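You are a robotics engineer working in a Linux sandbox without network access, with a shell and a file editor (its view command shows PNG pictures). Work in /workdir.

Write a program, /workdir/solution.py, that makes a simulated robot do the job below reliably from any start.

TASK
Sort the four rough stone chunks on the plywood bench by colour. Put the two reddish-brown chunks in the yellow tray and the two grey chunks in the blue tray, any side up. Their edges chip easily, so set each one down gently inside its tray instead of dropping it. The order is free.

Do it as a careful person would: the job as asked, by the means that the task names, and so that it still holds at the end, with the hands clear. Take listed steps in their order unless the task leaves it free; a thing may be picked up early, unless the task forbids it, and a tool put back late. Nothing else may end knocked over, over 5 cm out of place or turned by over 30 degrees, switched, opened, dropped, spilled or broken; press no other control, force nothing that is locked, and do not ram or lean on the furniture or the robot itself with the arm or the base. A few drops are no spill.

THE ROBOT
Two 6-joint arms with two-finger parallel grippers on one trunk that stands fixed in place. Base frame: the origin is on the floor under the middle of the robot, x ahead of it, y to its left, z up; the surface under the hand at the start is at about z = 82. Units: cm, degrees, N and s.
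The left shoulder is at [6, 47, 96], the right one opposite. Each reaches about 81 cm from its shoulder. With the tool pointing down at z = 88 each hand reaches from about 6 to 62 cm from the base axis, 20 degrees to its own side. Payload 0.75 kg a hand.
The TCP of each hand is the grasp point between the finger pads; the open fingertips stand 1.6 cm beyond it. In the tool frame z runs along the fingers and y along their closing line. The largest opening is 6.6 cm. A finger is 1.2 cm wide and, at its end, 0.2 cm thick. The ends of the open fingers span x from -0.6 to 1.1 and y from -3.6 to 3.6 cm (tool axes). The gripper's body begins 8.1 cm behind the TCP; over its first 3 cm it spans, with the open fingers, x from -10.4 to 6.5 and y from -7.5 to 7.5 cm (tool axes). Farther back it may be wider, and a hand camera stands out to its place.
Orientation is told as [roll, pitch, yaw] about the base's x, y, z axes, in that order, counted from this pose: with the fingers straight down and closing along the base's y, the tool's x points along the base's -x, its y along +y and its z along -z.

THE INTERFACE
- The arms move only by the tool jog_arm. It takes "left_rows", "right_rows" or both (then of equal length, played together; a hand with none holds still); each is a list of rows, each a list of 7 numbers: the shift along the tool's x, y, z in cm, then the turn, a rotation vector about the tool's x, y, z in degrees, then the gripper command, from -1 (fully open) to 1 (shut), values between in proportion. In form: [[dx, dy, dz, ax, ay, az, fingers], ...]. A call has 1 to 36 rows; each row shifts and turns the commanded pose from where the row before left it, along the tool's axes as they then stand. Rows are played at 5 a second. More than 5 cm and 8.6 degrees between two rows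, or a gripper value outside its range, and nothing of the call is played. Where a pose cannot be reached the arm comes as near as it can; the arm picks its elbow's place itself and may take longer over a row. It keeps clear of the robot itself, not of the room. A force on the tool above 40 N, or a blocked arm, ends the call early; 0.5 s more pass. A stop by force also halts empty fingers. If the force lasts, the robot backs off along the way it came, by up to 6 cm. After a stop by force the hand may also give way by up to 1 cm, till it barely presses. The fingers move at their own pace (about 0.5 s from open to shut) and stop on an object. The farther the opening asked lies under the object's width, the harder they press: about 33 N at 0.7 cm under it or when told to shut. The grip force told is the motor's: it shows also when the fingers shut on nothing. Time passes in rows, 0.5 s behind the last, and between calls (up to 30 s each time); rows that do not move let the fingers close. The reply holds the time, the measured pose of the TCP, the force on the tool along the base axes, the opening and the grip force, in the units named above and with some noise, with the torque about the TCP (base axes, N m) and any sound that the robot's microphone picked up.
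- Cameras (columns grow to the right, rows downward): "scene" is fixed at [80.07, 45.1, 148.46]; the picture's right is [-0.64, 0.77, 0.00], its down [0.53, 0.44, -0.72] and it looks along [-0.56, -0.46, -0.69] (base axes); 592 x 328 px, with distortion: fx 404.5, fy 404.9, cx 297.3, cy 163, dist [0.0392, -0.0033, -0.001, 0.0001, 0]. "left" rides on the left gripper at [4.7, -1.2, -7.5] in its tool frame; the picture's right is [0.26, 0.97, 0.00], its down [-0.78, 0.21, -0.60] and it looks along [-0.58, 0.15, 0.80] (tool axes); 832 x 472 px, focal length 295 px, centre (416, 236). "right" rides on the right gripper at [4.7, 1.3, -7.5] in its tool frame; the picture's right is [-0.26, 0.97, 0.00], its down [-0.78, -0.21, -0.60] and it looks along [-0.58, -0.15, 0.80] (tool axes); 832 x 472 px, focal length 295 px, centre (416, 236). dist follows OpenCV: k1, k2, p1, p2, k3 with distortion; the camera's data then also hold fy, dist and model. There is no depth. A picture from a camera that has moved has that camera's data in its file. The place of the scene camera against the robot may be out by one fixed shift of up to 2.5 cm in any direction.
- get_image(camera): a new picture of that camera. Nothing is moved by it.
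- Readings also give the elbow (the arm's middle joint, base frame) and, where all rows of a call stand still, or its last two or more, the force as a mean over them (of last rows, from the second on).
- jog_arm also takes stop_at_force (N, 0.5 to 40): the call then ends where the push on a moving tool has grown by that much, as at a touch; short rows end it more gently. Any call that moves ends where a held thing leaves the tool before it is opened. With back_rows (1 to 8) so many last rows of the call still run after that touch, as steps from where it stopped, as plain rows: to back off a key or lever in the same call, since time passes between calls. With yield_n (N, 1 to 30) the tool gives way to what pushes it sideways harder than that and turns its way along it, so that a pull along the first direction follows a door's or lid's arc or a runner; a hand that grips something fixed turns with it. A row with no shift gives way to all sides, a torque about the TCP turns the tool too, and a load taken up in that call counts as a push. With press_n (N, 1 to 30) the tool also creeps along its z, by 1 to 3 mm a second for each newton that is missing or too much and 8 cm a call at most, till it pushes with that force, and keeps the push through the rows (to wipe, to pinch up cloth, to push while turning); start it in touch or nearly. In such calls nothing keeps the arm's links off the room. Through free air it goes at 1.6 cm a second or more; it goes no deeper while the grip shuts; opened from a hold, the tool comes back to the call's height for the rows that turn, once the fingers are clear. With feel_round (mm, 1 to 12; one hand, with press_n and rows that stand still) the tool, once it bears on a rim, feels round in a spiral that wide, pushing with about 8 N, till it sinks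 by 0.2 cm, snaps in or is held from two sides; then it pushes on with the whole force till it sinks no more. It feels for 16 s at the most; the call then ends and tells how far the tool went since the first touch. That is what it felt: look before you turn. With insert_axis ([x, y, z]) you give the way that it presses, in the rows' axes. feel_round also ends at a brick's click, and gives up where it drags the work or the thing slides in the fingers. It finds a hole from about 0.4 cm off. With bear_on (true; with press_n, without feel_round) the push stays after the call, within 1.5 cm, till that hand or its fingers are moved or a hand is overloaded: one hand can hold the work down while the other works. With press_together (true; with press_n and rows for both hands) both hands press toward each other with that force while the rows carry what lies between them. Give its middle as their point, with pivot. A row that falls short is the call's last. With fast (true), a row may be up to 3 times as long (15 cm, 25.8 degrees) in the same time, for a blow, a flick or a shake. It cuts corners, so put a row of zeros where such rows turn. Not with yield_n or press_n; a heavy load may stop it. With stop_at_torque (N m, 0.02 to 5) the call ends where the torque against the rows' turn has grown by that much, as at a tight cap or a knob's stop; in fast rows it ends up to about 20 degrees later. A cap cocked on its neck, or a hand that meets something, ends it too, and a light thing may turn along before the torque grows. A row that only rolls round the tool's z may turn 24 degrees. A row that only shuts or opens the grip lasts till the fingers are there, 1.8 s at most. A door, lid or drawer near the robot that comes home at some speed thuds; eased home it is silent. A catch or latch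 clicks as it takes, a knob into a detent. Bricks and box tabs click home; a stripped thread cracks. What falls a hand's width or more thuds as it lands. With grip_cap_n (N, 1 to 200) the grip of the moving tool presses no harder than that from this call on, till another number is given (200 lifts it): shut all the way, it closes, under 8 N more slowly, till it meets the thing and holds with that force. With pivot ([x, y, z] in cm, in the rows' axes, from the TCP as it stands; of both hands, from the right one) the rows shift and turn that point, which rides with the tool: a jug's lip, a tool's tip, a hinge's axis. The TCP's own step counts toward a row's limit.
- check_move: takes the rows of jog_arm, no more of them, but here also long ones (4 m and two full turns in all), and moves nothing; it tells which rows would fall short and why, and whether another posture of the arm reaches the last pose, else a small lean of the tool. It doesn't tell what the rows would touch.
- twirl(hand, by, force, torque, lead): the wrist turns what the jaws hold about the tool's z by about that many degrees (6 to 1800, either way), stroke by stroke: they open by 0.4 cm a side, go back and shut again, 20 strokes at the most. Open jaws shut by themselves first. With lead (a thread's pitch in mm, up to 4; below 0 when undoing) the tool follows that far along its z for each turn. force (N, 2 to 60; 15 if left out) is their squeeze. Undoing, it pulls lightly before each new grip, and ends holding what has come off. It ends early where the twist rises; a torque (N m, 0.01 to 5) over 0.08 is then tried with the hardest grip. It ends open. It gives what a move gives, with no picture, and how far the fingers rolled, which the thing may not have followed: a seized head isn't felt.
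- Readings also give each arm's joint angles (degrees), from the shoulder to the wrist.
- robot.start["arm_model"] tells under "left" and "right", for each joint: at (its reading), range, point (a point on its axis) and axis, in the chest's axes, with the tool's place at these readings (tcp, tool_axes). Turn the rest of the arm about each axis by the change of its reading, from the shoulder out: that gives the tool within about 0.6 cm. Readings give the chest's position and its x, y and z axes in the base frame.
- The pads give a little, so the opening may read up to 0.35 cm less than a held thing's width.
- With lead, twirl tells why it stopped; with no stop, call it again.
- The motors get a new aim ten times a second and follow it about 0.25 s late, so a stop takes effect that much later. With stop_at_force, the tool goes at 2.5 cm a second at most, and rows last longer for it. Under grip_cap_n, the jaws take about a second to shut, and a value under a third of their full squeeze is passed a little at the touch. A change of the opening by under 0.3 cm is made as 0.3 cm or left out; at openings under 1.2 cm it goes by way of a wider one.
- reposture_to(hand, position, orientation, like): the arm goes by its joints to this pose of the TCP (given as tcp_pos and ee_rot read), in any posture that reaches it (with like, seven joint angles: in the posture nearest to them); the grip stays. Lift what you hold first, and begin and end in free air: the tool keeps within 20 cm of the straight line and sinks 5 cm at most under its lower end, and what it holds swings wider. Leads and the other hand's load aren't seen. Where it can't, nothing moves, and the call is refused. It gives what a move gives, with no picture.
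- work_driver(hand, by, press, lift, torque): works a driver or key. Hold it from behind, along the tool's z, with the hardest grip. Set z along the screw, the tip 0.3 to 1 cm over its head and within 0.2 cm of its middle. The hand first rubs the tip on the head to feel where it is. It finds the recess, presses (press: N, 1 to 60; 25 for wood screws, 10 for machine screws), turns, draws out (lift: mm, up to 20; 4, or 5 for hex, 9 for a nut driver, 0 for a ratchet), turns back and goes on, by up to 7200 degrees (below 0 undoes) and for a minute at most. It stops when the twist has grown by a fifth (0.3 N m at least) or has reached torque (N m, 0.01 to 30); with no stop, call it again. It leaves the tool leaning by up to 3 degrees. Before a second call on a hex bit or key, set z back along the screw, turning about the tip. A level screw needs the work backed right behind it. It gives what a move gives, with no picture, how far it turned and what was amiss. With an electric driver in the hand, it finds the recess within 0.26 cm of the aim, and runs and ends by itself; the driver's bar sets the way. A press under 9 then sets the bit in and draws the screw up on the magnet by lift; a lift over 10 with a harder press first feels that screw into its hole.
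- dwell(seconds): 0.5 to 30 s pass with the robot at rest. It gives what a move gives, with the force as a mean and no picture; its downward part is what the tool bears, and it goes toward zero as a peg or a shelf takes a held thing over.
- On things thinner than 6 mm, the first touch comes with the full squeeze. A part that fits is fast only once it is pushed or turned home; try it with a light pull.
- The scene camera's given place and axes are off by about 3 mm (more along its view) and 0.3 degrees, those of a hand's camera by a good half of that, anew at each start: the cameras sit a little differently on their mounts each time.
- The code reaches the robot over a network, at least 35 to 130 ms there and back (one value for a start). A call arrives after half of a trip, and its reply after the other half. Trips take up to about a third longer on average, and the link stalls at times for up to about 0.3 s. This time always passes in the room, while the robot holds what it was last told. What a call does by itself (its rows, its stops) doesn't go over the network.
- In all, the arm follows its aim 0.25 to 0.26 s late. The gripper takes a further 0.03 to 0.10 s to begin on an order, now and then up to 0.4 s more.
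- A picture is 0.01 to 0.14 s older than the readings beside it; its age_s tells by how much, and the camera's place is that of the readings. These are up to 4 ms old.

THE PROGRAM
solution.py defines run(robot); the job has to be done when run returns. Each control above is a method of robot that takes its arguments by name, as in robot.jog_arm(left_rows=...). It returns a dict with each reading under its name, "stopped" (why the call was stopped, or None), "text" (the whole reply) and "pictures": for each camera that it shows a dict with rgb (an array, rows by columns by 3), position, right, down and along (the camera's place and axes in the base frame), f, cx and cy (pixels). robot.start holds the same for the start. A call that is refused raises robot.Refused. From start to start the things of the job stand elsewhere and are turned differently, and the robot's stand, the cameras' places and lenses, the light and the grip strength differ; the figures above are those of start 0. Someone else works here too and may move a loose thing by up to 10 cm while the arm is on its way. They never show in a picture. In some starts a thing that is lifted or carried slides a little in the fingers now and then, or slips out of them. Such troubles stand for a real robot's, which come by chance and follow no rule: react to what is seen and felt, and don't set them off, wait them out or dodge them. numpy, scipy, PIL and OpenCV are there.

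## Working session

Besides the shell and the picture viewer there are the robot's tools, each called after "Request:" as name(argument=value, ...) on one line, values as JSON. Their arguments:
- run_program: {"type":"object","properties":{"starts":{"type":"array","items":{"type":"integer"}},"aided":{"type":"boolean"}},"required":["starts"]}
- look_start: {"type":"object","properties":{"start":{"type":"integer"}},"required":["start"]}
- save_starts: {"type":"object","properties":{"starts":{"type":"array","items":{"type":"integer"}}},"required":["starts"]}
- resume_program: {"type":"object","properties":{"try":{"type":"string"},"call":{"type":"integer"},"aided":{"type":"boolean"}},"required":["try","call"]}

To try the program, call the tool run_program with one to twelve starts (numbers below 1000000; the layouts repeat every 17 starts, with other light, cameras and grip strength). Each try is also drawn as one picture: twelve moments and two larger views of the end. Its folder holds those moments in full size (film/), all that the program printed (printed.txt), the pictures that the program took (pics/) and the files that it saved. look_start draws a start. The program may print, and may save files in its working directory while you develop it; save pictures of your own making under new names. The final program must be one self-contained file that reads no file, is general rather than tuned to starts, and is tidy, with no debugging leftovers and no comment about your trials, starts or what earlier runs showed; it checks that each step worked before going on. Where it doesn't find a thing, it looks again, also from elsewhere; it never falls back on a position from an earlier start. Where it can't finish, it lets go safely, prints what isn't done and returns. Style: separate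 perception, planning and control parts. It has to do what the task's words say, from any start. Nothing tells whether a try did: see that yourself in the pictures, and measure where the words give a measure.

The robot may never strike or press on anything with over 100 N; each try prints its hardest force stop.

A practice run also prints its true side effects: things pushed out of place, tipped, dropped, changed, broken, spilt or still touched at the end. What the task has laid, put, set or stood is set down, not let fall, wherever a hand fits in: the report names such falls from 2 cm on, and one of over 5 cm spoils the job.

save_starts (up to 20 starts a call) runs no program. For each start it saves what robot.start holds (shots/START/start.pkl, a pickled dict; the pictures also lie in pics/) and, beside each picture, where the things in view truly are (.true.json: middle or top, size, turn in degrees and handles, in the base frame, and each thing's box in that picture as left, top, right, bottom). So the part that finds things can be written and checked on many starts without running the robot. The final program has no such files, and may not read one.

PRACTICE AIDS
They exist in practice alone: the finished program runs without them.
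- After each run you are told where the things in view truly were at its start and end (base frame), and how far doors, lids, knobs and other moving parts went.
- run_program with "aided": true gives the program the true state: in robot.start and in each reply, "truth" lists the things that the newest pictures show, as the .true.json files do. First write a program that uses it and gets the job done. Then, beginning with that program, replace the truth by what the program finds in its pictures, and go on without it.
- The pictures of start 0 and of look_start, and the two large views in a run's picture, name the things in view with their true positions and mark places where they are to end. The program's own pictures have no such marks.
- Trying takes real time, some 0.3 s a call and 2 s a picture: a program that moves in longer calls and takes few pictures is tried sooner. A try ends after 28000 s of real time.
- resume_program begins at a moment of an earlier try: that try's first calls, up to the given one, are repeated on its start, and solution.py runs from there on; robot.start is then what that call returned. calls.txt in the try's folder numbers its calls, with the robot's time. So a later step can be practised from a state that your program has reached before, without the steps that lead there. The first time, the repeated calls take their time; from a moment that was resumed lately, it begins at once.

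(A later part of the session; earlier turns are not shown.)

View /tmp/sc0.png

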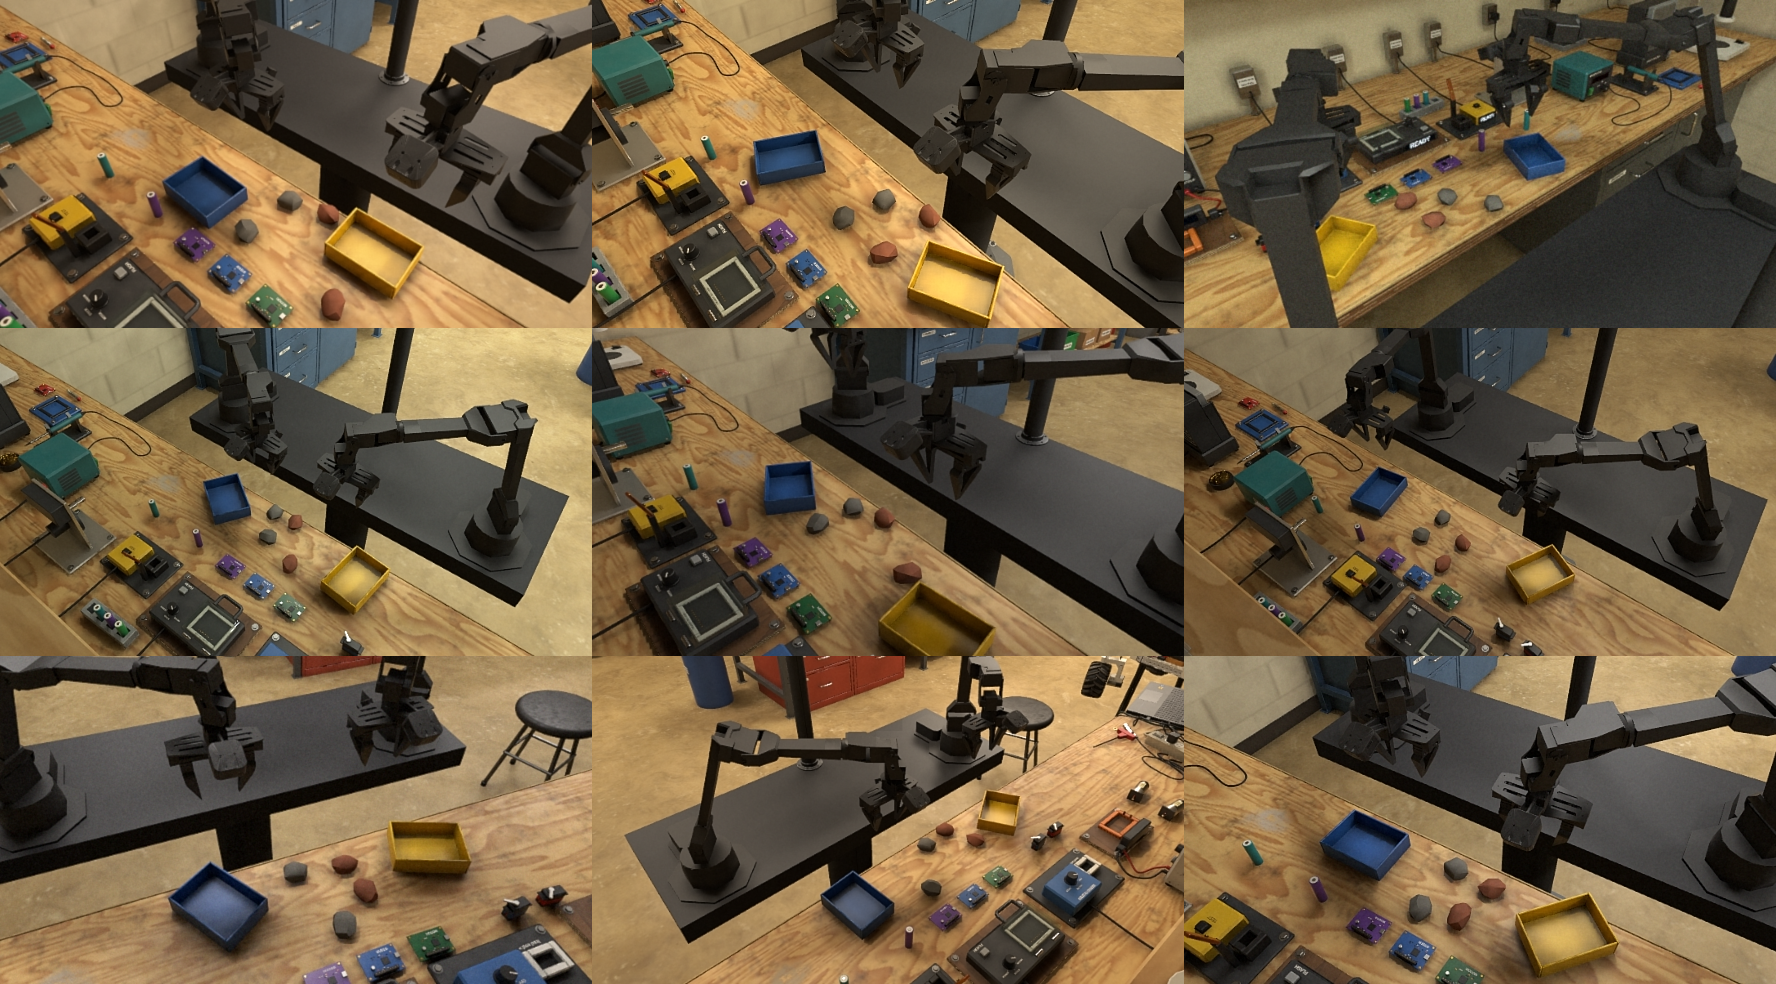

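View /tmp/sc1.png

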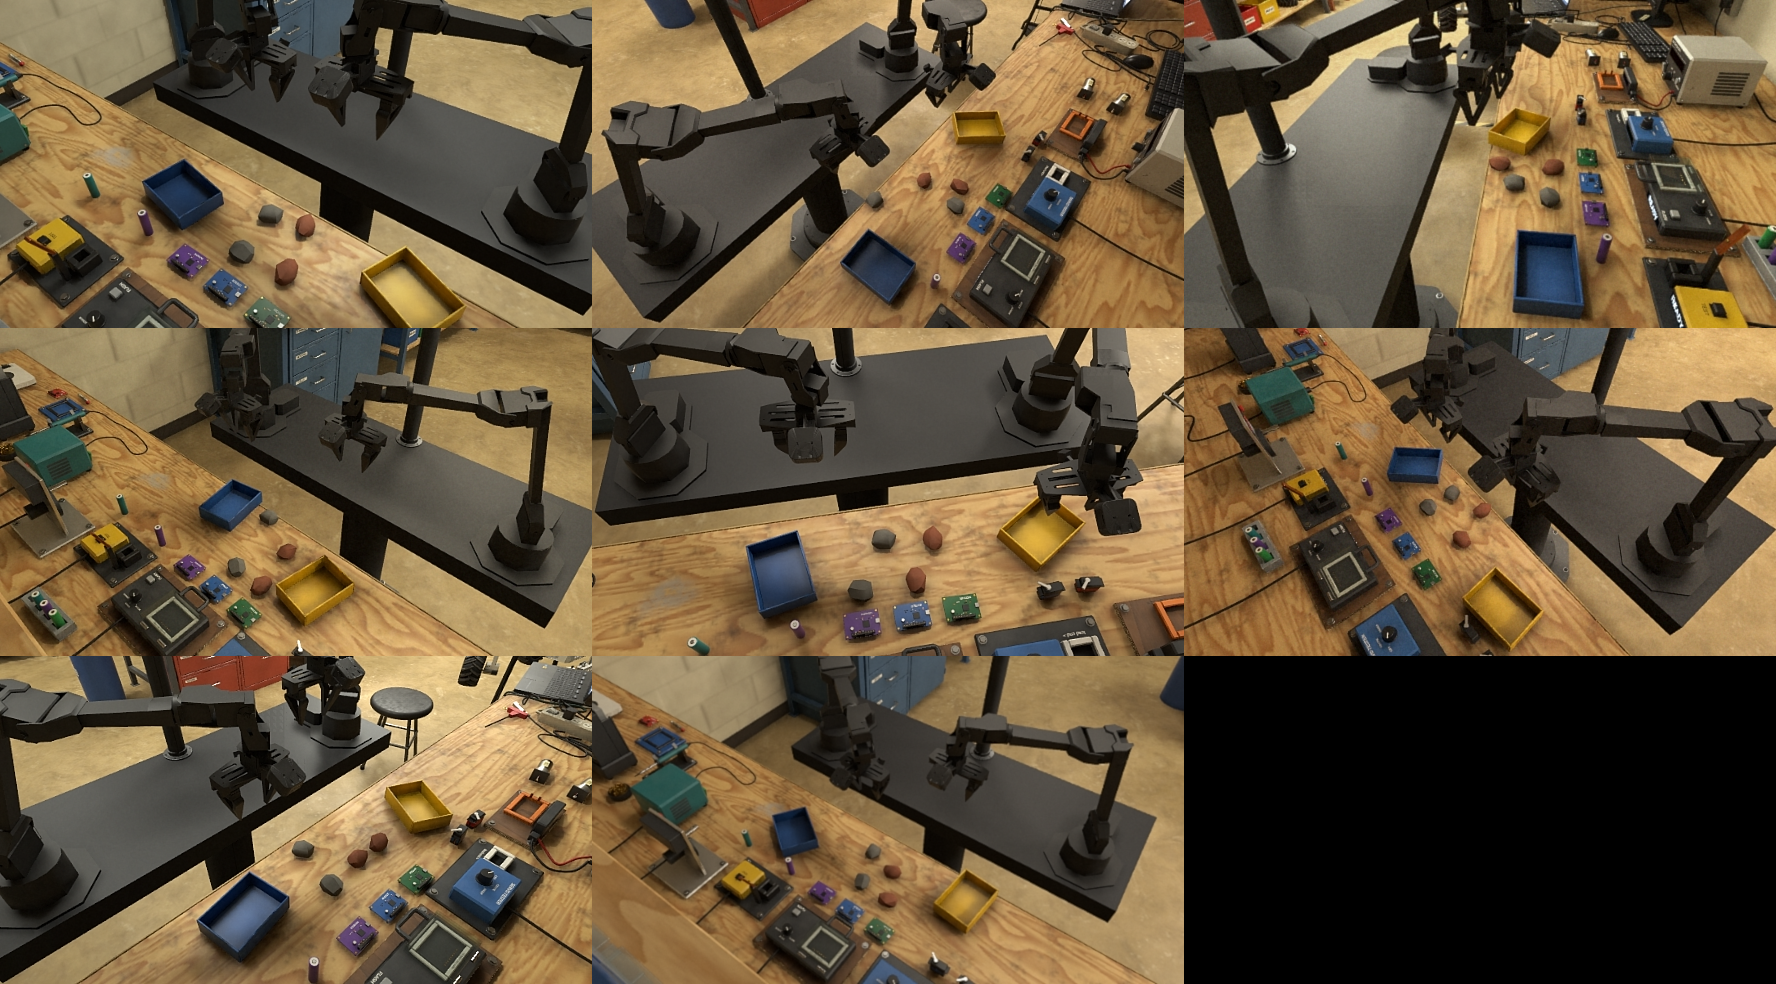

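```bash
cd /workdir; cat > show2.py <<'E'
import pickle,json,numpy as np,cv2,sys
for c in ['left','right']:
    ims=[]
    for i in range(1,17):
        s=pickle.load(open(f'shots/{i}/start.pkl','rb'))
        ims.append(cv2.resize(s['pictures'][c]['rgb'],None,fx=.55,fy=.55,interpolation=cv2.INTER_AREA))
    cv2.imwrite(f'/tmp/h{c}.png',np.vstack([np.hstack(ims[4*r:4*r+4]) for r in range(4)])[:,:,::-1])
E
python3 show2.py; python3 -c "
import numpy,scipy,cv2,PIL;print(numpy.__version__,scipy.__version__,cv2.__version__)
import importlib
for m in ['torch','sklearn','matplotlib','mujoco','skimage','numba']:
    try: importlib.import_module(m);print(m,'ok')
    except Exception as e: print(m,'no')"; free -g
```

```text
2.3.5 1.16.1 4.12.0
torch no
sklearn no
matplotlib no
mujoco ok
skimage no
numba no
               total        used        free      shared  buff/cache   available
Mem:               3           0           3           0           0           3
Swap:              0           0           0
```

View /tmp/hleft.png

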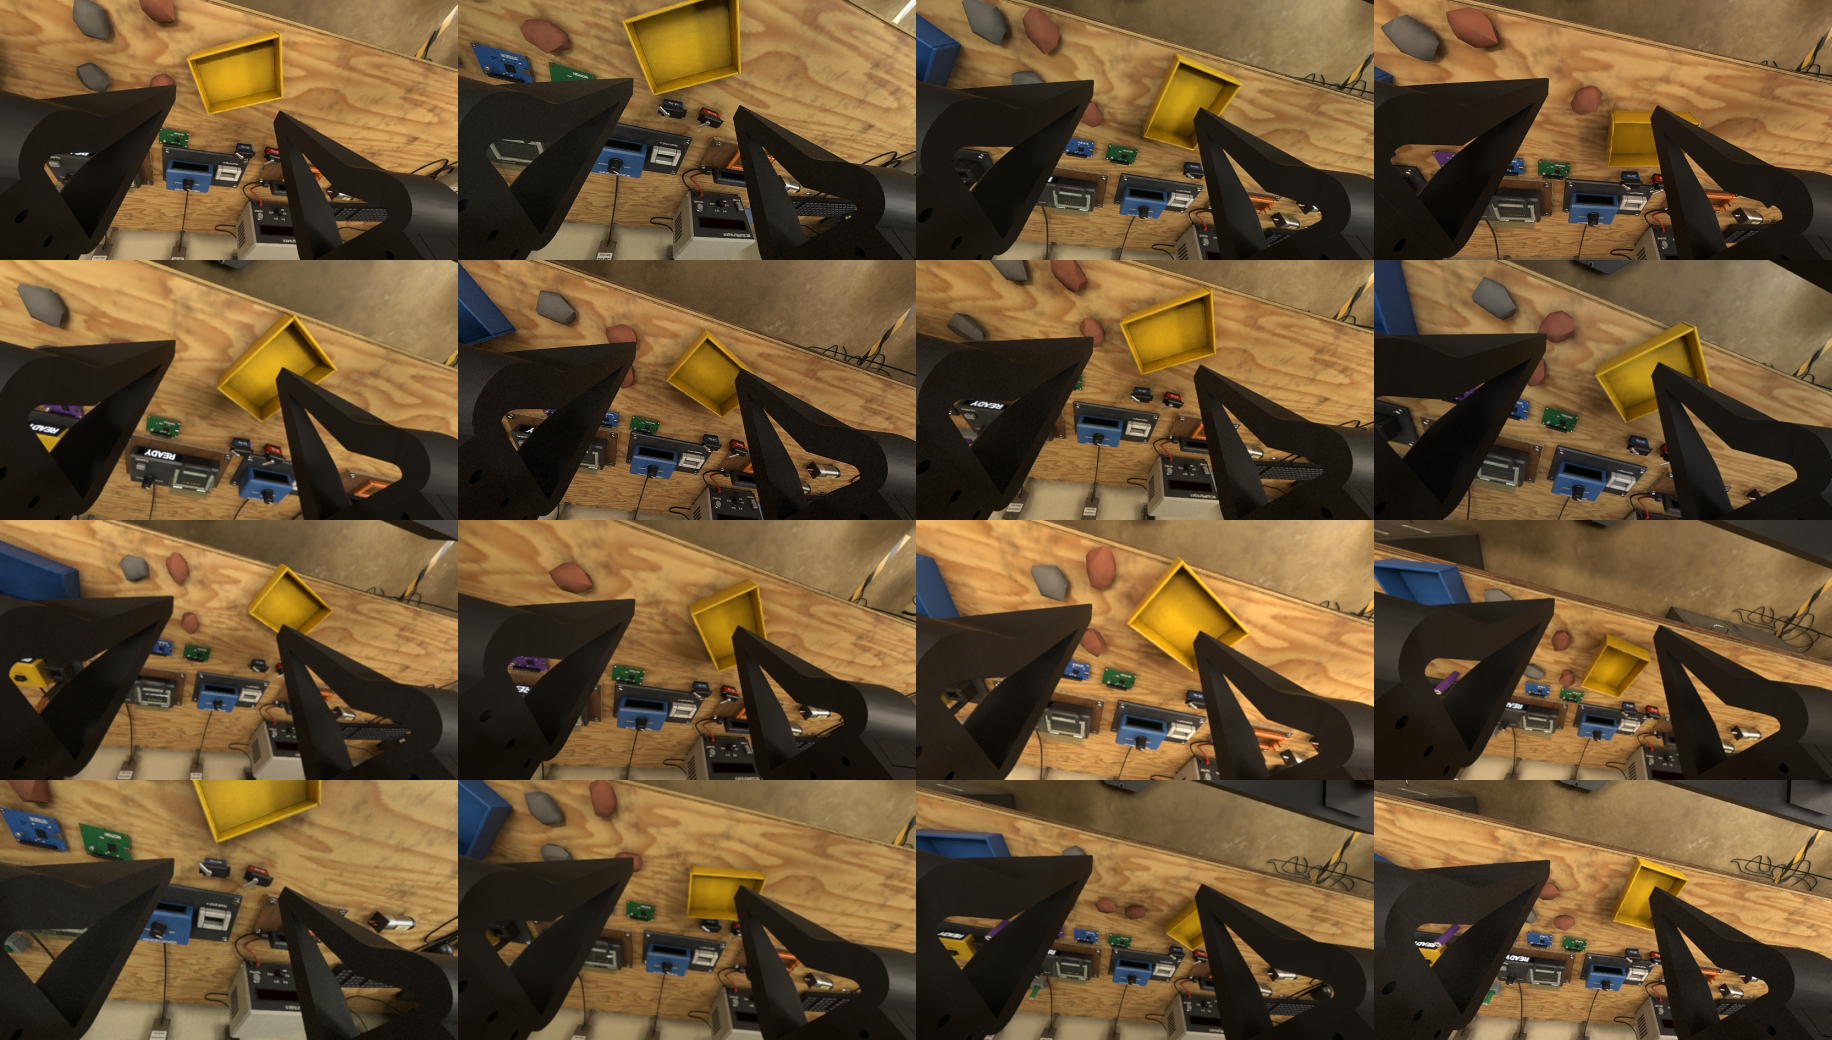

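View /tmp/hright.png

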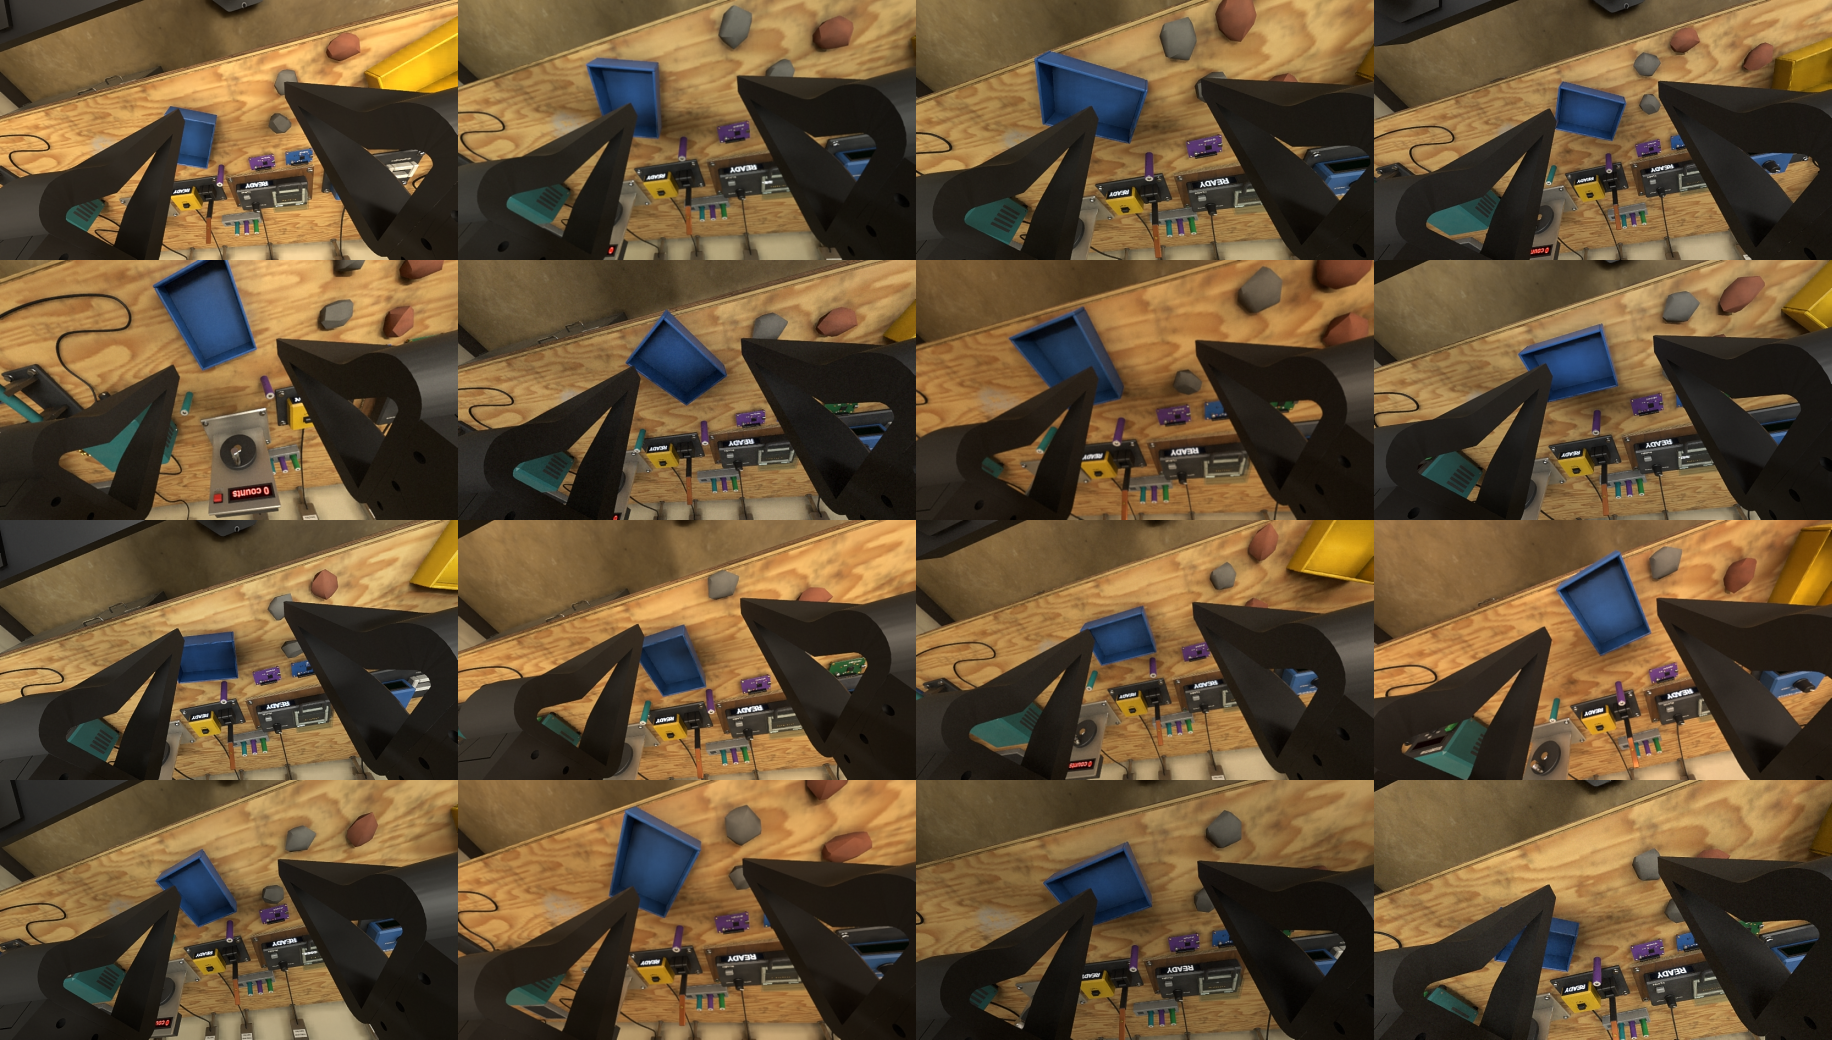

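```bash
cd /workdir; cat > fitcam.py <<'E'
import pickle,json,numpy as np,itertools
from scipy.optimize import least_squares
from scipy.spatial.transform import Rotation as Ro
np.set_printoptions(precision=2,suppress=True,linewidth=160)
def corners(t):
    c=np.array(t['centre']);s=np.array(t['size'])/2
    R=Ro.from_euler('z',t['yaw'],degrees=True).as_matrix()
    return np.array([c+R@(s*np.array(k)) for k in itertools.product([-1,1],repeat=3)])
def fit(p,things,tcp):
    R0=np.array([p['right'],p['down'],p['along']]).T;p0=np.array(p['position'])
    use=[t for t in things if 'box' in t and 'size' in t and t['name'] in('parts tray','circuit board','battery cell','rock sample')]
    H,W=p['rgb'].shape[:2]
    def res(x):
        dR=Ro.from_rotvec(np.radians(x[:3])).as_matrix()
        R=dR@R0;pos=tcp+dR@(p0-tcp)+x[3:]
        r=[]
        for t in use:
            q=(corners(t)-pos)@R
            u=q[:,0]/q[:,2]*p['f']+p['cx'];v=q[:,1]/q[:,2]*p['f']+p['cy']
            b=np.array(t['box'],float);m=np.array([u.min(),v.min(),u.max(),v.max()])
            ok=np.array([b[0]>1,b[1]>1,b[2]<W-2,b[3]<H-2])
            if t['name']=='parts tray':
                r+=list((m-b)[ok]*(1 if ok.all() else .3))
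            elif ok.all():
                r+=list(((m[:2]+m[2:])-(b[:2]+b[2:]))/2*.5)
        return np.r_[r,x[3:]*.3]
    s=least_squares(res,np.zeros(6),loss='soft_l1')
    return s.x,np.median(np.abs(s.fun)),len(s.fun)
if __name__=='__main__':
  for i in range(17):
    s=pickle.load(open(f'shots/{i}/start.pkl','rb'))
    o=''
    for c in ['left','right']:
        th=json.load(open(f'shots/{i}/pics/000_{c}.true.json'))['things']
        x,e,n=fit(s['pictures'][c],th,np.array(s[c+'_tcp_pos']))
        o+=f' {c} rot {x[:3]} t {x[3:]} e {e:.1f} n {n}'
    print(i,o)
  for i in range(17):
    th=json.load(open(f'shots/{i}/pics/000_scene.true.json'))['things']
    print(i,[(t['name'][0]+str(t.get('size')[0]),round(np.hypot(t['centre'][0]-6,t['centre'][1]-47)),round(np.hypot(t['centre'][0]-6,t['centre'][1]+47))) for t in th if t['name'] in('rock sample','parts tray')])
E
python3 fitcam.py
```

```text
0  left rot [ 0.03  1.38 -4.04] t [ 0.51 -0.78  0.67] e 0.3 n 15 right rot [1.75 3.96 2.67] t [0.09 0.16 0.45] e 0.5 n 23
1  left rot [ 1.05 -0.67 -1.67] t [0.05 0.22 0.4 ] e 0.1 n 13 right rot [-0.02  0.95  0.56] t [-0.06 -1.16  0.46] e 0.3 n 22
2  left rot [ 4.49 -4.99  3.63] t [-0.84 -0.42  0.45] e 0.4 n 12 right rot [ 0.08 -0.91 -0.43] t [ 0.78 -0.87  0.63] e 0.4 n 20
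3  left rot [-1.8   0.82 -1.27] t [0.25 0.5  0.61] e 0.6 n 20 right rot [ 2.45  0.07 -1.4 ] t [ 0.85 -0.89  0.6 ] e 0.5 n 20
4  left rot [ 0.84 -0.54 -4.  ] t [0.02 1.14 0.03] e 1.4 n 24 right rot [ 2.02  4.27 -1.42] t [-0.11 -0.42  0.82] e 0.4 n 24
5  left rot [-2.16  3.63  2.4 ] t [-0.11  0.    0.47] e 0.3 n 17 right rot [1.9  2.22 0.33] t [0.61 0.44 1.33] e 0.4 n 16
6  left rot [1.72 5.49 3.28] t [ 0.93 -0.78  2.09] e 1.5 n 22 right rot [-2.1  -0.64  0.38] t [0.75 0.21 0.72] e 0.3 n 22
7  left rot [ 0.36  1.77 -1.49] t [ 2.46 -0.29  1.1 ] e 0.7 n 13 right rot [-2.34  1.72  1.07] t [0.67 0.2  0.7 ] e 0.5 n 23
8  left rot [-3.03  4.63  4.72] t [0.08 0.01 0.32] e 0.6 n 21 right rot [-0.22  3.36 -1.43] t [ 0.65 -0.29  0.52] e 0.6 n 25
9  left rot [ 3.68  2.13 -1.88] t [ 1.67 -0.42  0.84] e 0.6 n 20 right rot [-0.48  2.88 -3.88] t [-0.17  1.38  1.28] e 0.5 n 21
10  left rot [4.4  0.62 2.32] t [0.16 0.33 0.96] e 0.6 n 13 right rot [-0.14  1.37 -2.64] t [-0.12 -0.53  0.93] e 0.4 n 19
11  left rot [-3.37  1.01 -0.32] t [-0.45 -0.71  0.47] e 0.5 n 20 right rot [-0.1   1.81 -2.29] t [0.39 0.33 0.76] e 0.3 n 21
12  left rot [-1.43 -0.47  0.34] t [ 0.   -0.99  0.73] e 0.3 n 24 right rot [ 5.    0.64 -3.19] t [-0.15  0.19  0.24] e 0.3 n 20
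13  left rot [5.23 2.51 0.41] t [ 1.77 -1.75  0.85] e 0.1 n 8 right rot [ 0.46 -2.76 -2.81] t [-0.36 -0.23  0.62] e 0.5 n 20
14  left rot [-0.71 -0.43 -2.95] t [-0.81 -0.61  0.59] e 0.5 n 19 right rot [-3.85  0.38 -0.3 ] t [ 1.13 -0.95  0.52] e 0.3 n 19
15  left rot [1.67 0.99 1.2 ] t [-1.27 -2.28  1.8 ] e 1.4 n 24 right rot [-3.04  2.91  0.72] t [0.76 1.55 0.49] e 0.6 n 21
16  left rot [ 1.17  0.35 -1.78] t [-0.23 -0.35  0.58] e 0.2 n 22 right rot [ 4.49  7.71 -2.48] t [ 1.15 -0.62  2.87] e 0.9 n 24
0 [('r5.6', 42, 69), ('p15.0', 35, 81), ('r5.3', 49, 62), ('p15.0', 68, 56), ('r5.4', 47, 87), ('r5.4', 58, 67)]
1 [('r5.6', 45, 64), ('p15.0', 41, 80), ('r5.3', 55, 58), ('p15.0', 80, 47), ('r5.4', 54, 71), ('r5.4', 63, 62)]
2 [('r5.6', 49, 67), ('p15.0', 40, 88), ('r5.3', 58, 52), ('p15.0', 79, 42), ('r5.4', 55, 73), ('r5.4', 57, 63)]
3 [('r5.6', 54, 55), ('p15.0', 41, 79), ('r5.3', 61, 49), ('p15.0', 76, 42), ('r5.4', 56, 67), ('r5.4', 62, 57)]
4 [('r5.6', 56, 53), ('p15.0', 46, 83), ('r5.3', 64, 48), ('p15.0', 80, 43), ('r5.4', 48, 69), ('r5.4', 69, 54)]
5 [('r5.6', 65, 55), ('p15.0', 45, 72), ('r5.3', 72, 45), ('p15.0', 94, 38), ('r5.4', 71, 62), ('r5.4', 77, 51)]
6 [('r5.6', 51, 70), ('p15.0', 43, 86), ('r5.3', 57, 60), ('p15.0', 72, 50), ('r5.4', 56, 75), ('r5.4', 64, 73)]
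7 [('r5.6', 48, 72), ('p15.0', 38, 84), ('r5.3', 52, 58), ('p15.0', 79, 40), ('r5.4', 45, 65), ('r5.4', 67, 58)]
8 [('r5.6', 51, 61), ('p15.0', 41, 77), ('r5.3', 58, 53), ('p15.0', 77, 42), ('r5.4', 58, 64), ('r5.4', 65, 59)]
9 [('r5.6', 48, 63), ('p15.0', 34, 86), ('r5.3', 56, 57), ('p15.0', 76, 48), ('r5.4', 53, 72), ('r5.4', 61, 65)]
10 [('r5.6', 54, 68), ('p15.0', 42, 93), ('r5.3', 61, 53), ('p15.0', 79, 53), ('r5.4', 58, 78), ('r5.4', 64, 75)]
11 [('r5.6', 51, 58), ('p15.0', 43, 73), ('r5.3', 59, 54), ('p15.0', 84, 43), ('r5.4', 59, 65), ('r5.4', 67, 56)]
12 [('r5.6', 58, 63), ('p15.0', 53, 77), ('r5.3', 65, 50), ('p15.0', 77, 45), ('r5.4', 65, 73), ('r5.4', 71, 67)]
13 [('r5.6', 46, 67), ('p15.0', 34, 89), ('r5.3', 53, 57), ('p15.0', 75, 43), ('r5.4', 56, 67), ('r5.4', 65, 58)]
14 [('r5.6', 48, 62), ('p15.0', 43, 90), ('r5.3', 58, 55), ('p15.0', 72, 45), ('r5.4', 51, 70), ('r5.4', 63, 60)]
15 [('r5.6', 56, 68), ('p15.0', 42, 89), ('r5.3', 55, 56), ('p15.0', 76, 44), ('r5.4', 52, 75), ('r5.4', 64, 61)]
16 [('r5.6', 56, 63), ('p15.0', 39, 80), ('r5.3', 62, 54), ('p15.0', 87, 45), ('r5.4', 59, 71), ('r5.4', 65, 64)]
```

```bash
cd /workdir; cat > solution.py <<'E'
import numpy as np, pickle, time
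from scipy.spatial.transform import Rotation as Ro
R0=np.diag([-1.,1.,-1.])
LOG=[]
def rot(e): return Ro.from_euler('xyz',e,degrees=True).as_matrix()@R0
class B:
    def __init__(s,robot): s.r=robot; s.last=robot.start; s.g={'left':-1,'right':-1}
    def pose(s,h): return np.array(s.last[h+'_tcp_pos']),rot(s.last[h+'_ee_rot'])
    def note(s,tag,r):
        s.last=r if 'left_tcp_pos' in r else s.last
        LOG.append((tag,r))
        h=tag.split()[0]
        print(tag,'t',r.get('time_s'),r.get('stopped'),list(r.get('pictures',{})),[r.get(h+k) for k in('_tcp_pos','_ee_rot','_ft_force','_finger_gap','_gripper_force','_joint angles')])
    def go(s,h,p,R,step=3,g=None,hold=0,**kw):
        p0,Ra=s.pose(h)
        if g is not None: s.g[h]=g
        rv=Ro.from_matrix(Ra.T@R).as_rotvec(degrees=True)
        n=int(max(1,np.ceil(np.linalg.norm(p-p0)/step),np.ceil(np.linalg.norm(rv)/8)))
        rows=[];Rk=Ra
        for i in range(n):
            rows.append([*(Rk.T@(p-p0)/n),*(rv/n),s.g[h]]);Rk=Rk@Ro.from_rotvec(rv/n,degrees=True).as_matrix()
        rows+=[[0]*6+[s.g[h]]]*hold
        r=s.r.jog_arm(**{h+'_rows':[[float(v) for v in x] for x in rows]},**kw)
        s.note(f'{h} go {np.round(p,2)}',r);return r
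    def pic(s,h):
        r=s.r.get_image(camera=h);s.note(h+' pic',r);return r
def run(robot):
    b=B(robot)
    T=robot.start['truth'];print(type(T));print(T)
    things=T if isinstance(T,list) else T['things']
    rock=[t for t in things if t['name']=='rock sample' and t['size'][0]==5.6][0]
    tray=max([t for t in things if t['name']=='parts tray'],key=lambda t:t['centre'][1])
    r=b.go('right',np.array([30,-35,108.]),rot([0,0,0]));print(r['text']);print(r.keys())
    c=np.array(rock['centre']);yaw=(rock['yaw']+90)%180-90
    R=rot([0,0,yaw]);h='left'
    b.go(h,c+[0,0,16],R);r=b.pic(h);print(r['text']);print(r.keys())
    b.go(h,c+[0,0,16],R);b.pic(h)
    b.go(h,c+[0,0,10],R);b.pic(h)
    b.go(h,c+[0,0,6],R);b.pic(h)
    b.go(h,c+[0,0,6],R);b.pic(h)
    b.go(h,c+[0,0,.7],R,step=1,stop_at_force=8);b.pic(h);b.pic('scene')
    p,R=b.pose(h)
    b.go(h,p,R,g=1,hold=3,grip_cap_n=20);b.pic(h)
    b.go(h,p+[0,0,7],R,step=2);b.pic(h)
    c=np.array(tray['centre']);yaw=(tray['yaw']+90)%180-90
    R=rot([0,0,yaw])
    b.go(h,np.array([c[0],c[1],91]),R);b.pic(h)
    for z in [86,85.5,85,84.6,84.2,83.8,83.4,83]:
        p,_=b.pose(h)
        b.go(h,np.array([c[0],c[1],z]),R,step=1,hold=2)
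    b.pic(h);b.pic('scene')
    p,R=b.pose(h)
    b.go(h,p,R,g=-.65,hold=3);b.pic(h)
    b.go(h,p+[0,0,10],R);b.pic(h)
    pickle.dump(LOG,open('log.pkl','wb'))
E
```

```text
(no output)
```

Request:
run_program(starts=[0], aided=true)

```text
start 0: the program ran to its end; ended at 38 s after 34 calls; force stops 1, the hardest at 53 N; side effects: none; picture: runs/002_start0/film.png
truly, at the start (base frame, cm): rock sample middle [33.5, 15.9, 83.5], turned 84.0 degrees; parts tray middle [35.7, 28.1, 84.0], turned -89.0 degrees; rock sample middle [35.6, 7.5, 83.5], turned -73.0 degrees; parts tray middle [45.8, -8.1, 84.0], turned -92.0 degrees; rock sample middle [48.8, 28.3, 83.5], turned -149.0 degrees; rock sample middle [47.2, 5.9, 83.5], turned 68.0 degrees; battery cell middle [55.7, -12.0, 85.2], turned -70.0 degrees; circuit board middle [55.9, 0.0, 82.8], turned -89.0 degrees; blue servo horn middle [55.4, 36.5, 86.3], turned to -40.0 degrees (shut -80.0, open 80.0); servo middle [55.7, 38.0, 83.8], turned -86.0 degrees; red servo horn middle [56.0, 44.6, 86.3], turned to 50.0 degrees (shut -80.0, open 80.0); circuit board middle [55.9, 10.0, 82.8], turned -90.0 degrees; servo middle [55.7, 46.0, 83.8], turned -96.0 degrees; circuit board middle [55.9, 20.0, 82.8], turned -92.0 degrees; board programmer flash key middle [69.2, -2.5, 86.5], slid to -0.0 (shut 0.0, open 0.3); battery cell middle [55.7, -30.0, 85.2], turned -70.0 degrees
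truly, at the end (base frame, cm): rock sample middle [35.4, 27.6, 83.9], turned -97.0 degrees; parts tray middle [35.2, 28.1, 84.0], turned -88.0 degrees; rock sample middle [35.6, 7.5, 83.5], turned -73.0 degrees; parts tray middle [45.8, -8.1, 84.0], turned -92.0 degrees; rock sample middle [48.8, 28.3, 83.5], turned -149.0 degrees; rock sample middle [47.2, 5.9, 83.5], turned 68.0 degrees; circuit board middle [55.9, 20.0, 82.8], turned -92.0 degrees; circuit board middle [55.9, 10.0, 82.8], turned -90.0 degrees; battery cell middle [55.7, -30.0, 85.2], turned -70.0 degrees; circuit board middle [55.9, 0.0, 82.8], turned -89.0 degrees; board programmer safety lid middle [71.3, 9.8, 87.6], turned to -0.0 degrees (shut 0.0, open 100.0); soldering station switch middle [53.8, -59.0, 86.0], turned to -0.0 degrees (shut 0.0, open 24.0); battery cell middle [55.7, -12.0, 85.2], turned -70.0 degrees; iron lead middle [39.7, -67.1, 82.7]
truly, parts that move: blue servo horn turns from -80 (shut) to 80 (open) degrees: -40 at the start, -40 to -40 on the way, -40 at the end; red servo horn turns from -80 (shut) to 80 (open) degrees: 50 at the start, 50 to 50 on the way, 50 at the end; board programmer flash key slides from 0 (shut) to 3 (open) mm: -0 at the start, -0 to -0 on the way, -0 at the end; servo tester dial turns from 0 (shut) to 120 (open) degrees: 0 at the start, 0 to 0 on the way, 0 at the end; soldering station switch turns from 0 (shut) to 24 (open) degrees: -0 at the start, -0 to -0 on the way, -0 at the end; board programmer safety lid turns from 0 (shut) to 100 (open) degrees: -0 at the start, -0 to -0 on the way, -0 at the end; board programmer firmware dial turns from 0 (shut) to 120 (open) degrees: 0 at the start, 0 to 0 on the way, 0 at the end
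['left'] [None, None, None, None, None, None]
left go [33.38 15.99 91.19] t 16.9 None [] [[33.11, 16.44, 89.4], [2.4, -2.0, 84.1], [-0.6, 0.4, -9.4], 3.9, 18.0, [48.3, 18.2, 0.0, 98.1, 0.2, 66.8, 132.3]]
left pic t None None ['left'] [None, None, None, None, None, None]
left go [35.7 28.1 91. ] t 22.0 None [] [[35.86, 27.65, 91.36], [0.4, -0.9, -89.1], [12.3, -9.5, -2.4], 3.9, 17.2, [32.7, 5.4, 0.0, 112.3, 0.6, 61.5, -56.8]]
left pic t None None ['left'] [None, None, None, None, None, None]
left go [35.7 28.1 86. ] t 24.6 None [] [[35.99, 28.02, 87.24], [1.5, -1.1, -89.3], [2.6, -1.4, 4.9], 3.9, 17.5, [32.3, 8.9, 0.0, 116.9, 0.0, 52.4, -57.1]]
left go [35.7 28.1 85.5] t 26.0 None [] [[35.64, 28.03, 85.36], [-0.3, 0.2, -88.9], [0.8, 0.2, 3.4], 3.9, 17.3, [32.6, 11.8, 0.0, 117.1, 0.0, 51.6, -56.3]]
left go [35.7 28.1 85. ] t 27.2 None [] [[35.72, 28.02, 85.13], [0.0, -0.3, -89.0], [2.6, -2.3, 7.5], 3.9, 17.5, [32.5, 11.9, 0.0, 117.5, 0.2, 50.5, -56.7]]
left go [35.7 28.1 84.6] t 28.4 None [] [[35.83, 27.99, 85.06], [0.5, -0.3, -88.8], [0.3, -0.2, 15.9], 3.9, 17.8, [32.5, 12.0, 0.0, 117.6, -0.1, 50.0, -56.3]]
left go [35.7 28.1 84.2] t 30.1 None [] [[35.86, 27.85, 84.66], [1.0, -0.7, -89.0], [0.6, -1.9, 23.0], 4.1, 20.9, [32.7, 12.3, 0.0, 118.0, 0.0, 48.5, -56.3]]
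left go [35.7 28.1 83.8] t 31.8 None [] [[35.86, 27.98, 84.0], [0.4, -0.3, -88.9], [-4.7, -0.1, 20.2], 4.1, 18.3, [32.5, 13.4, 0.0, 118.0, 0.0, 48.1, -56.5]]
left go [35.7 28.1 83.4] t 33.1 None [] [[35.87, 28.0, 83.99], [0.4, -0.3, -89.0], [0.8, -2.6, 35.4], 4.1, 17.9, [32.5, 13.4, 0.0, 118.0, 0.0, 48.1, -56.5]]
left go [35.7 28.1 83. ] t 34.1 stopped in row 3 (left hand): the force on the tool passed its limit at 53 N (the readings are from after the stop); the commanded pose is now the measured one [] [[35.88, 27.97, 83.99], [0.4, -0.6, -89.3], [4.4, -3.5, 16.0], 4.1, 18.3, [32.4, 13.4, 0.0, 118.1, 0.3, 47.9, -57.2]]
left pic t None None ['left'] [None, None, None, None, None, None]
scene pic t None None ['scene'] [None, None, None, None, None, None]
left go [35.88 27.97 83.99] t 36.4 None [] [[35.89, 27.98, 84.02], [0.5, -0.5, -88.7], [3.5, -1.5, -0.1], 5.38, 0.1, [32.4, 13.3, 0.0, 118.1, 0.1, 47.9, -56.4]]
left pic t None None ['left'] [None, None, None, None, None, None]
left go [35.88 27.97 93.99] t 37.9 None [] [[35.51, 28.13, 92.79], [-0.7, 0.3, -89.3], [0.5, 0.3, -8.6], 5.41, 0.0, [32.5, 4.2, 0.0, 110.9, 0.1, 65.7, -56.9]]
left pic t None None ['left'] [None, None, None, None, None, None]
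```

```bash
cd /workdir; ls runs/002_start0 runs/002_start0/*/; cut -c1-420 runs/002_start0/printed.txt; cat runs/002_start0/calls.txt | cut -c1-200
```

```text
runs/002_start0:
calls.txt
film
film.png
log.pkl
pics
printed.txt
solution.py

runs/002_start0/film/:
00_0s.png
01_6s.png
02_6s.png
03_13s.png
04_13s.png
05_22s.png
06_22s.png
07_27s.png
08_33s.png
09_34s.png
10_34s.png
11_38s.png

runs/002_start0/pics/:
000_left.json
000_left.png
000_right.json
000_right.png
000_scene.json
000_scene.png
004_left.json
004_left.png
006_left.json
006_left.png
008_left.json
008_left.png
010_left.json
010_left.png
012_left.json
012_left.png
015_left.json
015_left.png
016_scene.json
016_scene.png
018_left.json
018_left.png
020_left.json
020_left.png
023_left.json
023_left.png
034_left.json
034_left.png
035_scene.json
035_scene.png
037_left.json
037_left.png
039_left.json
039_left.png
<class 'list'>
[{'name': 'rock sample', 'centre': [33.5, 15.9, 83.5], 'size': [5.6, 4.3, 3.1], 'yaw': 84.0, 'tilt': 0, 'foot_top_z': [82.0, 85.1]}, {'name': 'parts tray', 'centre': [35.7, 28.1, 84.0], 'size': [15.0, 11.0, 4.0], 'yaw': -89.0, 'tilt': 0, 'foot_top_z': [82.0, 86.0]}, {'name': 'rock sample', 'centre': [35.6, 7.5, 83.5], 'size': [5.3, 4.6, 3.0], 'yaw': -73.0, 'tilt': 0, 'foot_top_z': [82.0, 85.0]}, {'name': 'parts tray'
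right go [ 30. -35. 108.] t 3.0 None [] [[30.15, -34.75, 107.77], [0.6, 0.3, 0.2], [11.2, 6.5, 5.7], 6.59, 0.2, [26.4, -16.7, 0.0, 104.2, 0.7, 92.5, 26.2]]
time_s: 3.0
left_tcp_pos: [36.09, 34.31, 105.82]
left_ee_rot: [0.3, 0.5, -0.1]
left_ft_force: [3.2, -1.9, 3.8]
left_torque: [0.13, 0.24, 0.02]
left_finger_gap: 6.59
left_gripper_force: 0.0
left_joint angles: [22.9, -5.8, 0.0, 97.1, 0.0, 89.4, 22.7]
left_elbow: [8.69, 45.91, 126.4]
right_tcp_pos: [30.15, -34.75, 107.77]
right_ee_rot: [0.6, 0.3, 0.2]
right_ft_force: [11.2, 6.5, 5.7]
right_torque: [0.11, -0.47, -0.06]
right_finger_gap: 6.59
right_gripper_force: 0.2
right_joint angles: [26.4, -16.7, 0.0, 104.2, 0.7, 92.5, 26.2]
right_elbow: [3.4, -48.31, 126.41]
right joints allow a turn about the tool's z of: [150.0, -200.0]
chest position: [-0.01, -0.01, 96.0]
chest axes: [[1.0, 0.0, 0.0], [0.0, 1.0, 0.0], [0.0, 0.0, 1.0]]
dict_keys(['stopped', 'text', 'time_s', 'left_tcp_pos', 'left_ee_rot', 'left_ft_force', 'left_torque', 'left_finger_gap', 'left_gripper_force', 'left_joint angles', 'left_elbow', 'right_tcp_pos', 'right_ee_rot', 'right_ft_force', 'right_torque', 'right_finger_gap', 'right_gripper_force', 'right_joint angles', 'right_elbow', "right joints allow a turn about the tool's z of", 'chest position', 'chest axes', 'truth', 'p
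left go [33.5 15.9 99.5] t 5.8 None [] [[33.55, 16.27, 99.48], [0.1, -0.3, 83.7], [-9.8, 11.5, -4.1], 6.59, 0.1, [48.2, 11.3, 0.0, 87.8, -0.1, 81.1, 131.9]]
left pic t None None ['left'] [None, None, None, None, None, None]
taken
dict_keys(['stopped', 'text', 'taken', 'truth', 'pictures'])
left go [33.5 15.9 99.5] t 6.7 None [] [[33.51, 15.94, 99.52], [-0.1, -0.1, 84.4], [-9.5, 12.0, -3.5], 6.59, 0.2, [48.6, 11.5, 0.0, 87.5, -0.1, 80.9, 132.9]]
left pic t None None ['left'] [None, None, None, None, None, None]
left go [33.5 15.9 93.5] t 8.1 None [] [[33.69, 15.5, 94.1], [-0.6, 0.3, 84.2], [2.3, -1.2, 6.3], 6.59, 0.2, [48.8, 14.5, 0.0, 94.0, -0.1, 70.9, 133.0]]
left pic t None None ['left'] [None, None, None, None, None, None]
left go [33.5 15.9 89.5] t 9.2 None [] [[33.48, 15.77, 89.5], [-0.4, 0.1, 83.8], [2.1, -2.5, 6.8], 6.59, 0.0, [48.7, 17.3, 0.0, 99.2, -0.2, 63.1, 132.6]]
left pic t None None ['left'] [None, None, None, None, None, None]
left go [33.5 15.9 89.5] t 10.2 None [] [[33.47, 15.85, 89.34], [0.0, 0.3, 83.8], [-1.7, 1.4, 2.8], 6.59, 0.1, [48.5, 17.5, 0.0, 99.3, 0.3, 63.0, 132.1]]
left pic t None None ['left'] [None, None, None, None, None, None]
left go [33.5 15.9 84.2] t 12.9 None [] [[33.38, 15.99, 84.19], [0.4, -0.1, 83.9], [2.3, -3.2, 6.0], 6.59, 0.1, [48.4, 22.4, 0.0, 102.7, 0.3, 55.2, 132.1]]
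left pic t None None ['left'] [None, None, None, None, None, None]
scene pic t None None ['scene'] [None, None, None, None, None, None]
left go [33.38 15.99 84.19] t 15.3 None [] [[33.41, 15.98, 84.11], [0.3, 0.0, 84.1], [-2.2, 2.2, 4.5], 4.19, 17.0, [48.4, 22.5, 0.0, 102.8, 0.3, 54.9, 132.4]]
left pic t None None ['left'] [None, None, None, None, None, None]
left go [33.38 15.99 91.19] t 16.9 None [] [[33.11, 16.44, 89.4], [2.4, -2.0, 84.1], [-0.6, 0.4, -9.4], 3.9, 18.0, [48.3, 18.2, 0.0, 98.1, 0.2, 66.8, 132.3]]
left pic t None None ['left'] [None, None, None, None, None, None]
left go [35.7 28.1 91. ] t 22.0 None [] [[35.86, 27.65, 91.36], [0.4, -0.9, -89.1], [12.3, -9.5, -2.4], 3.9, 17.2, [32.7, 5.4, 0.0, 112.3, 0.6, 61.5, -56.8]]
left pic t None None ['left'] [None, None, None, None, None, None]
left go [35.7 28.1 86. ] t 24.6 None [] [[35.99, 28.02, 87.24], [1.5, -1.1, -89.3], [2.6, -1.4, 4.9], 3.9, 17.5, [32.3, 8.9, 0.0, 116.9, 0.0, 52.4, -57.1]]
left go [35.7 28.1 85.5] t 26.0 None [] [[35.64, 28.03, 85.36], [-0.3, 0.2, -88.9], [0.8, 0.2, 3.4], 3.9, 17.3, [32.6, 11.8, 0.0, 117.1, 0.0, 51.6, -56.3]]
left go [35.7 28.1 85. ] t 27.2 None [] [[35.72, 28.02, 85.13], [0.0, -0.3, -89.0], [2.6, -2.3, 7.5], 3.9, 17.5, [32.5, 11.9, 0.0, 117.5, 0.2, 50.5, -56.7]]
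left go [35.7 28.1 84.6] t 28.4 None [] [[35.83, 27.99, 85.06], [0.5, -0.3, -88.8], [0.3, -0.2, 15.9], 3.9, 17.8, [32.5, 12.0, 0.0, 117.6, -0.1, 50.0, -56.3]]
left go [35.7 28.1 84.2] t 30.1 None [] [[35.86, 27.85, 84.66], [1.0, -0.7, -89.0], [0.6, -1.9, 23.0], 4.1, 20.9, [32.7, 12.3, 0.0, 118.0, 0.0, 48.5, -56.3]]
left go [35.7 28.1 83.8] t 31.8 None [] [[35.86, 27.98, 84.0], [0.4, -0.3, -88.9], [-4.7, -0.1, 20.2], 4.1, 18.3, [32.5, 13.4, 0.0, 118.0, 0.0, 48.1, -56.5]]
left go [35.7 28.1 83.4] t 33.1 None [] [[35.87, 28.0, 83.99], [0.4, -0.3, -89.0], [0.8, -2.6, 35.4], 4.1, 17.9, [32.5, 13.4, 0.0, 118.0, 0.0, 48.1, -56.5]]
left go [35.7 28.1 83. ] t 34.1 stopped in row 3 (left hand): the force on the tool passed its limit at 53 N (the readings are from after the stop); the commanded pose is now the measured one [] [[35.88, 27.97, 83.99], [0.4, -0.6, -89.3], [4.4, -3.5, 16.0], 4.1, 18.3, [32.4, 13.4, 0.0, 118.1, 0.3, 47.9, -57.2]]
left pic t None None ['left'] [None, None, None, None, None, None]
scene pic t None None ['scene'] [None, None, None, None, None, None]
left go [35.88 27.97 83.99] t 36.4 None [] [[35.89, 27.98, 84.02], [0.5, -0.5, -88.7], [3.5, -1.5, -0.1], 5.38, 0.1, [32.4, 13.3, 0.0, 118.1, 0.1, 47.9, -56.4]]
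left pic t None None ['left'] [None, None, None, None, None, None]
left go [35.88 27.97 93.99] t 37.9 None [] [[35.51, 28.13, 92.79], [-0.7, 0.3, -89.3], [0.5, 0.3, -8.6], 5.41, 0.0, [32.5, 4.2, 0.0, 110.9, 0.1, 65.7, -56.9]]
left pic t None None ['left'] [None, None, None, None, None, None]
1 3.0 s jog_arm
2 5.8 s jog_arm
3 5.9 s get_image
4 6.7 s jog_arm
5 6.8 s get_image
6 8.1 s jog_arm
7 8.2 s get_image
8 9.2 s jog_arm
9 9.3 s get_image
10 10.2 s jog_arm
11 10.3 s get_image
12 12.9 s jog_arm
13 13.0 s get_image
14 13.1 s get_image
15 15.3 s jog_arm
16 15.5 s get_image
17 16.9 s jog_arm
18 17.0 s get_image
19 22.0 s jog_arm
20 22.1 s get_image
21 24.6 s jog_arm
22 26.0 s jog_arm
23 27.2 s jog_arm
24 28.4 s jog_arm
25 30.1 s jog_arm
26 31.8 s jog_arm
27 33.1 s jog_arm
28 34.1 s jog_arm
29 34.2 s get_image
30 34.3 s get_image
31 36.4 s jog_arm
32 36.5 s get_image
33 37.9 s jog_arm
34 38.0 s get_image
```

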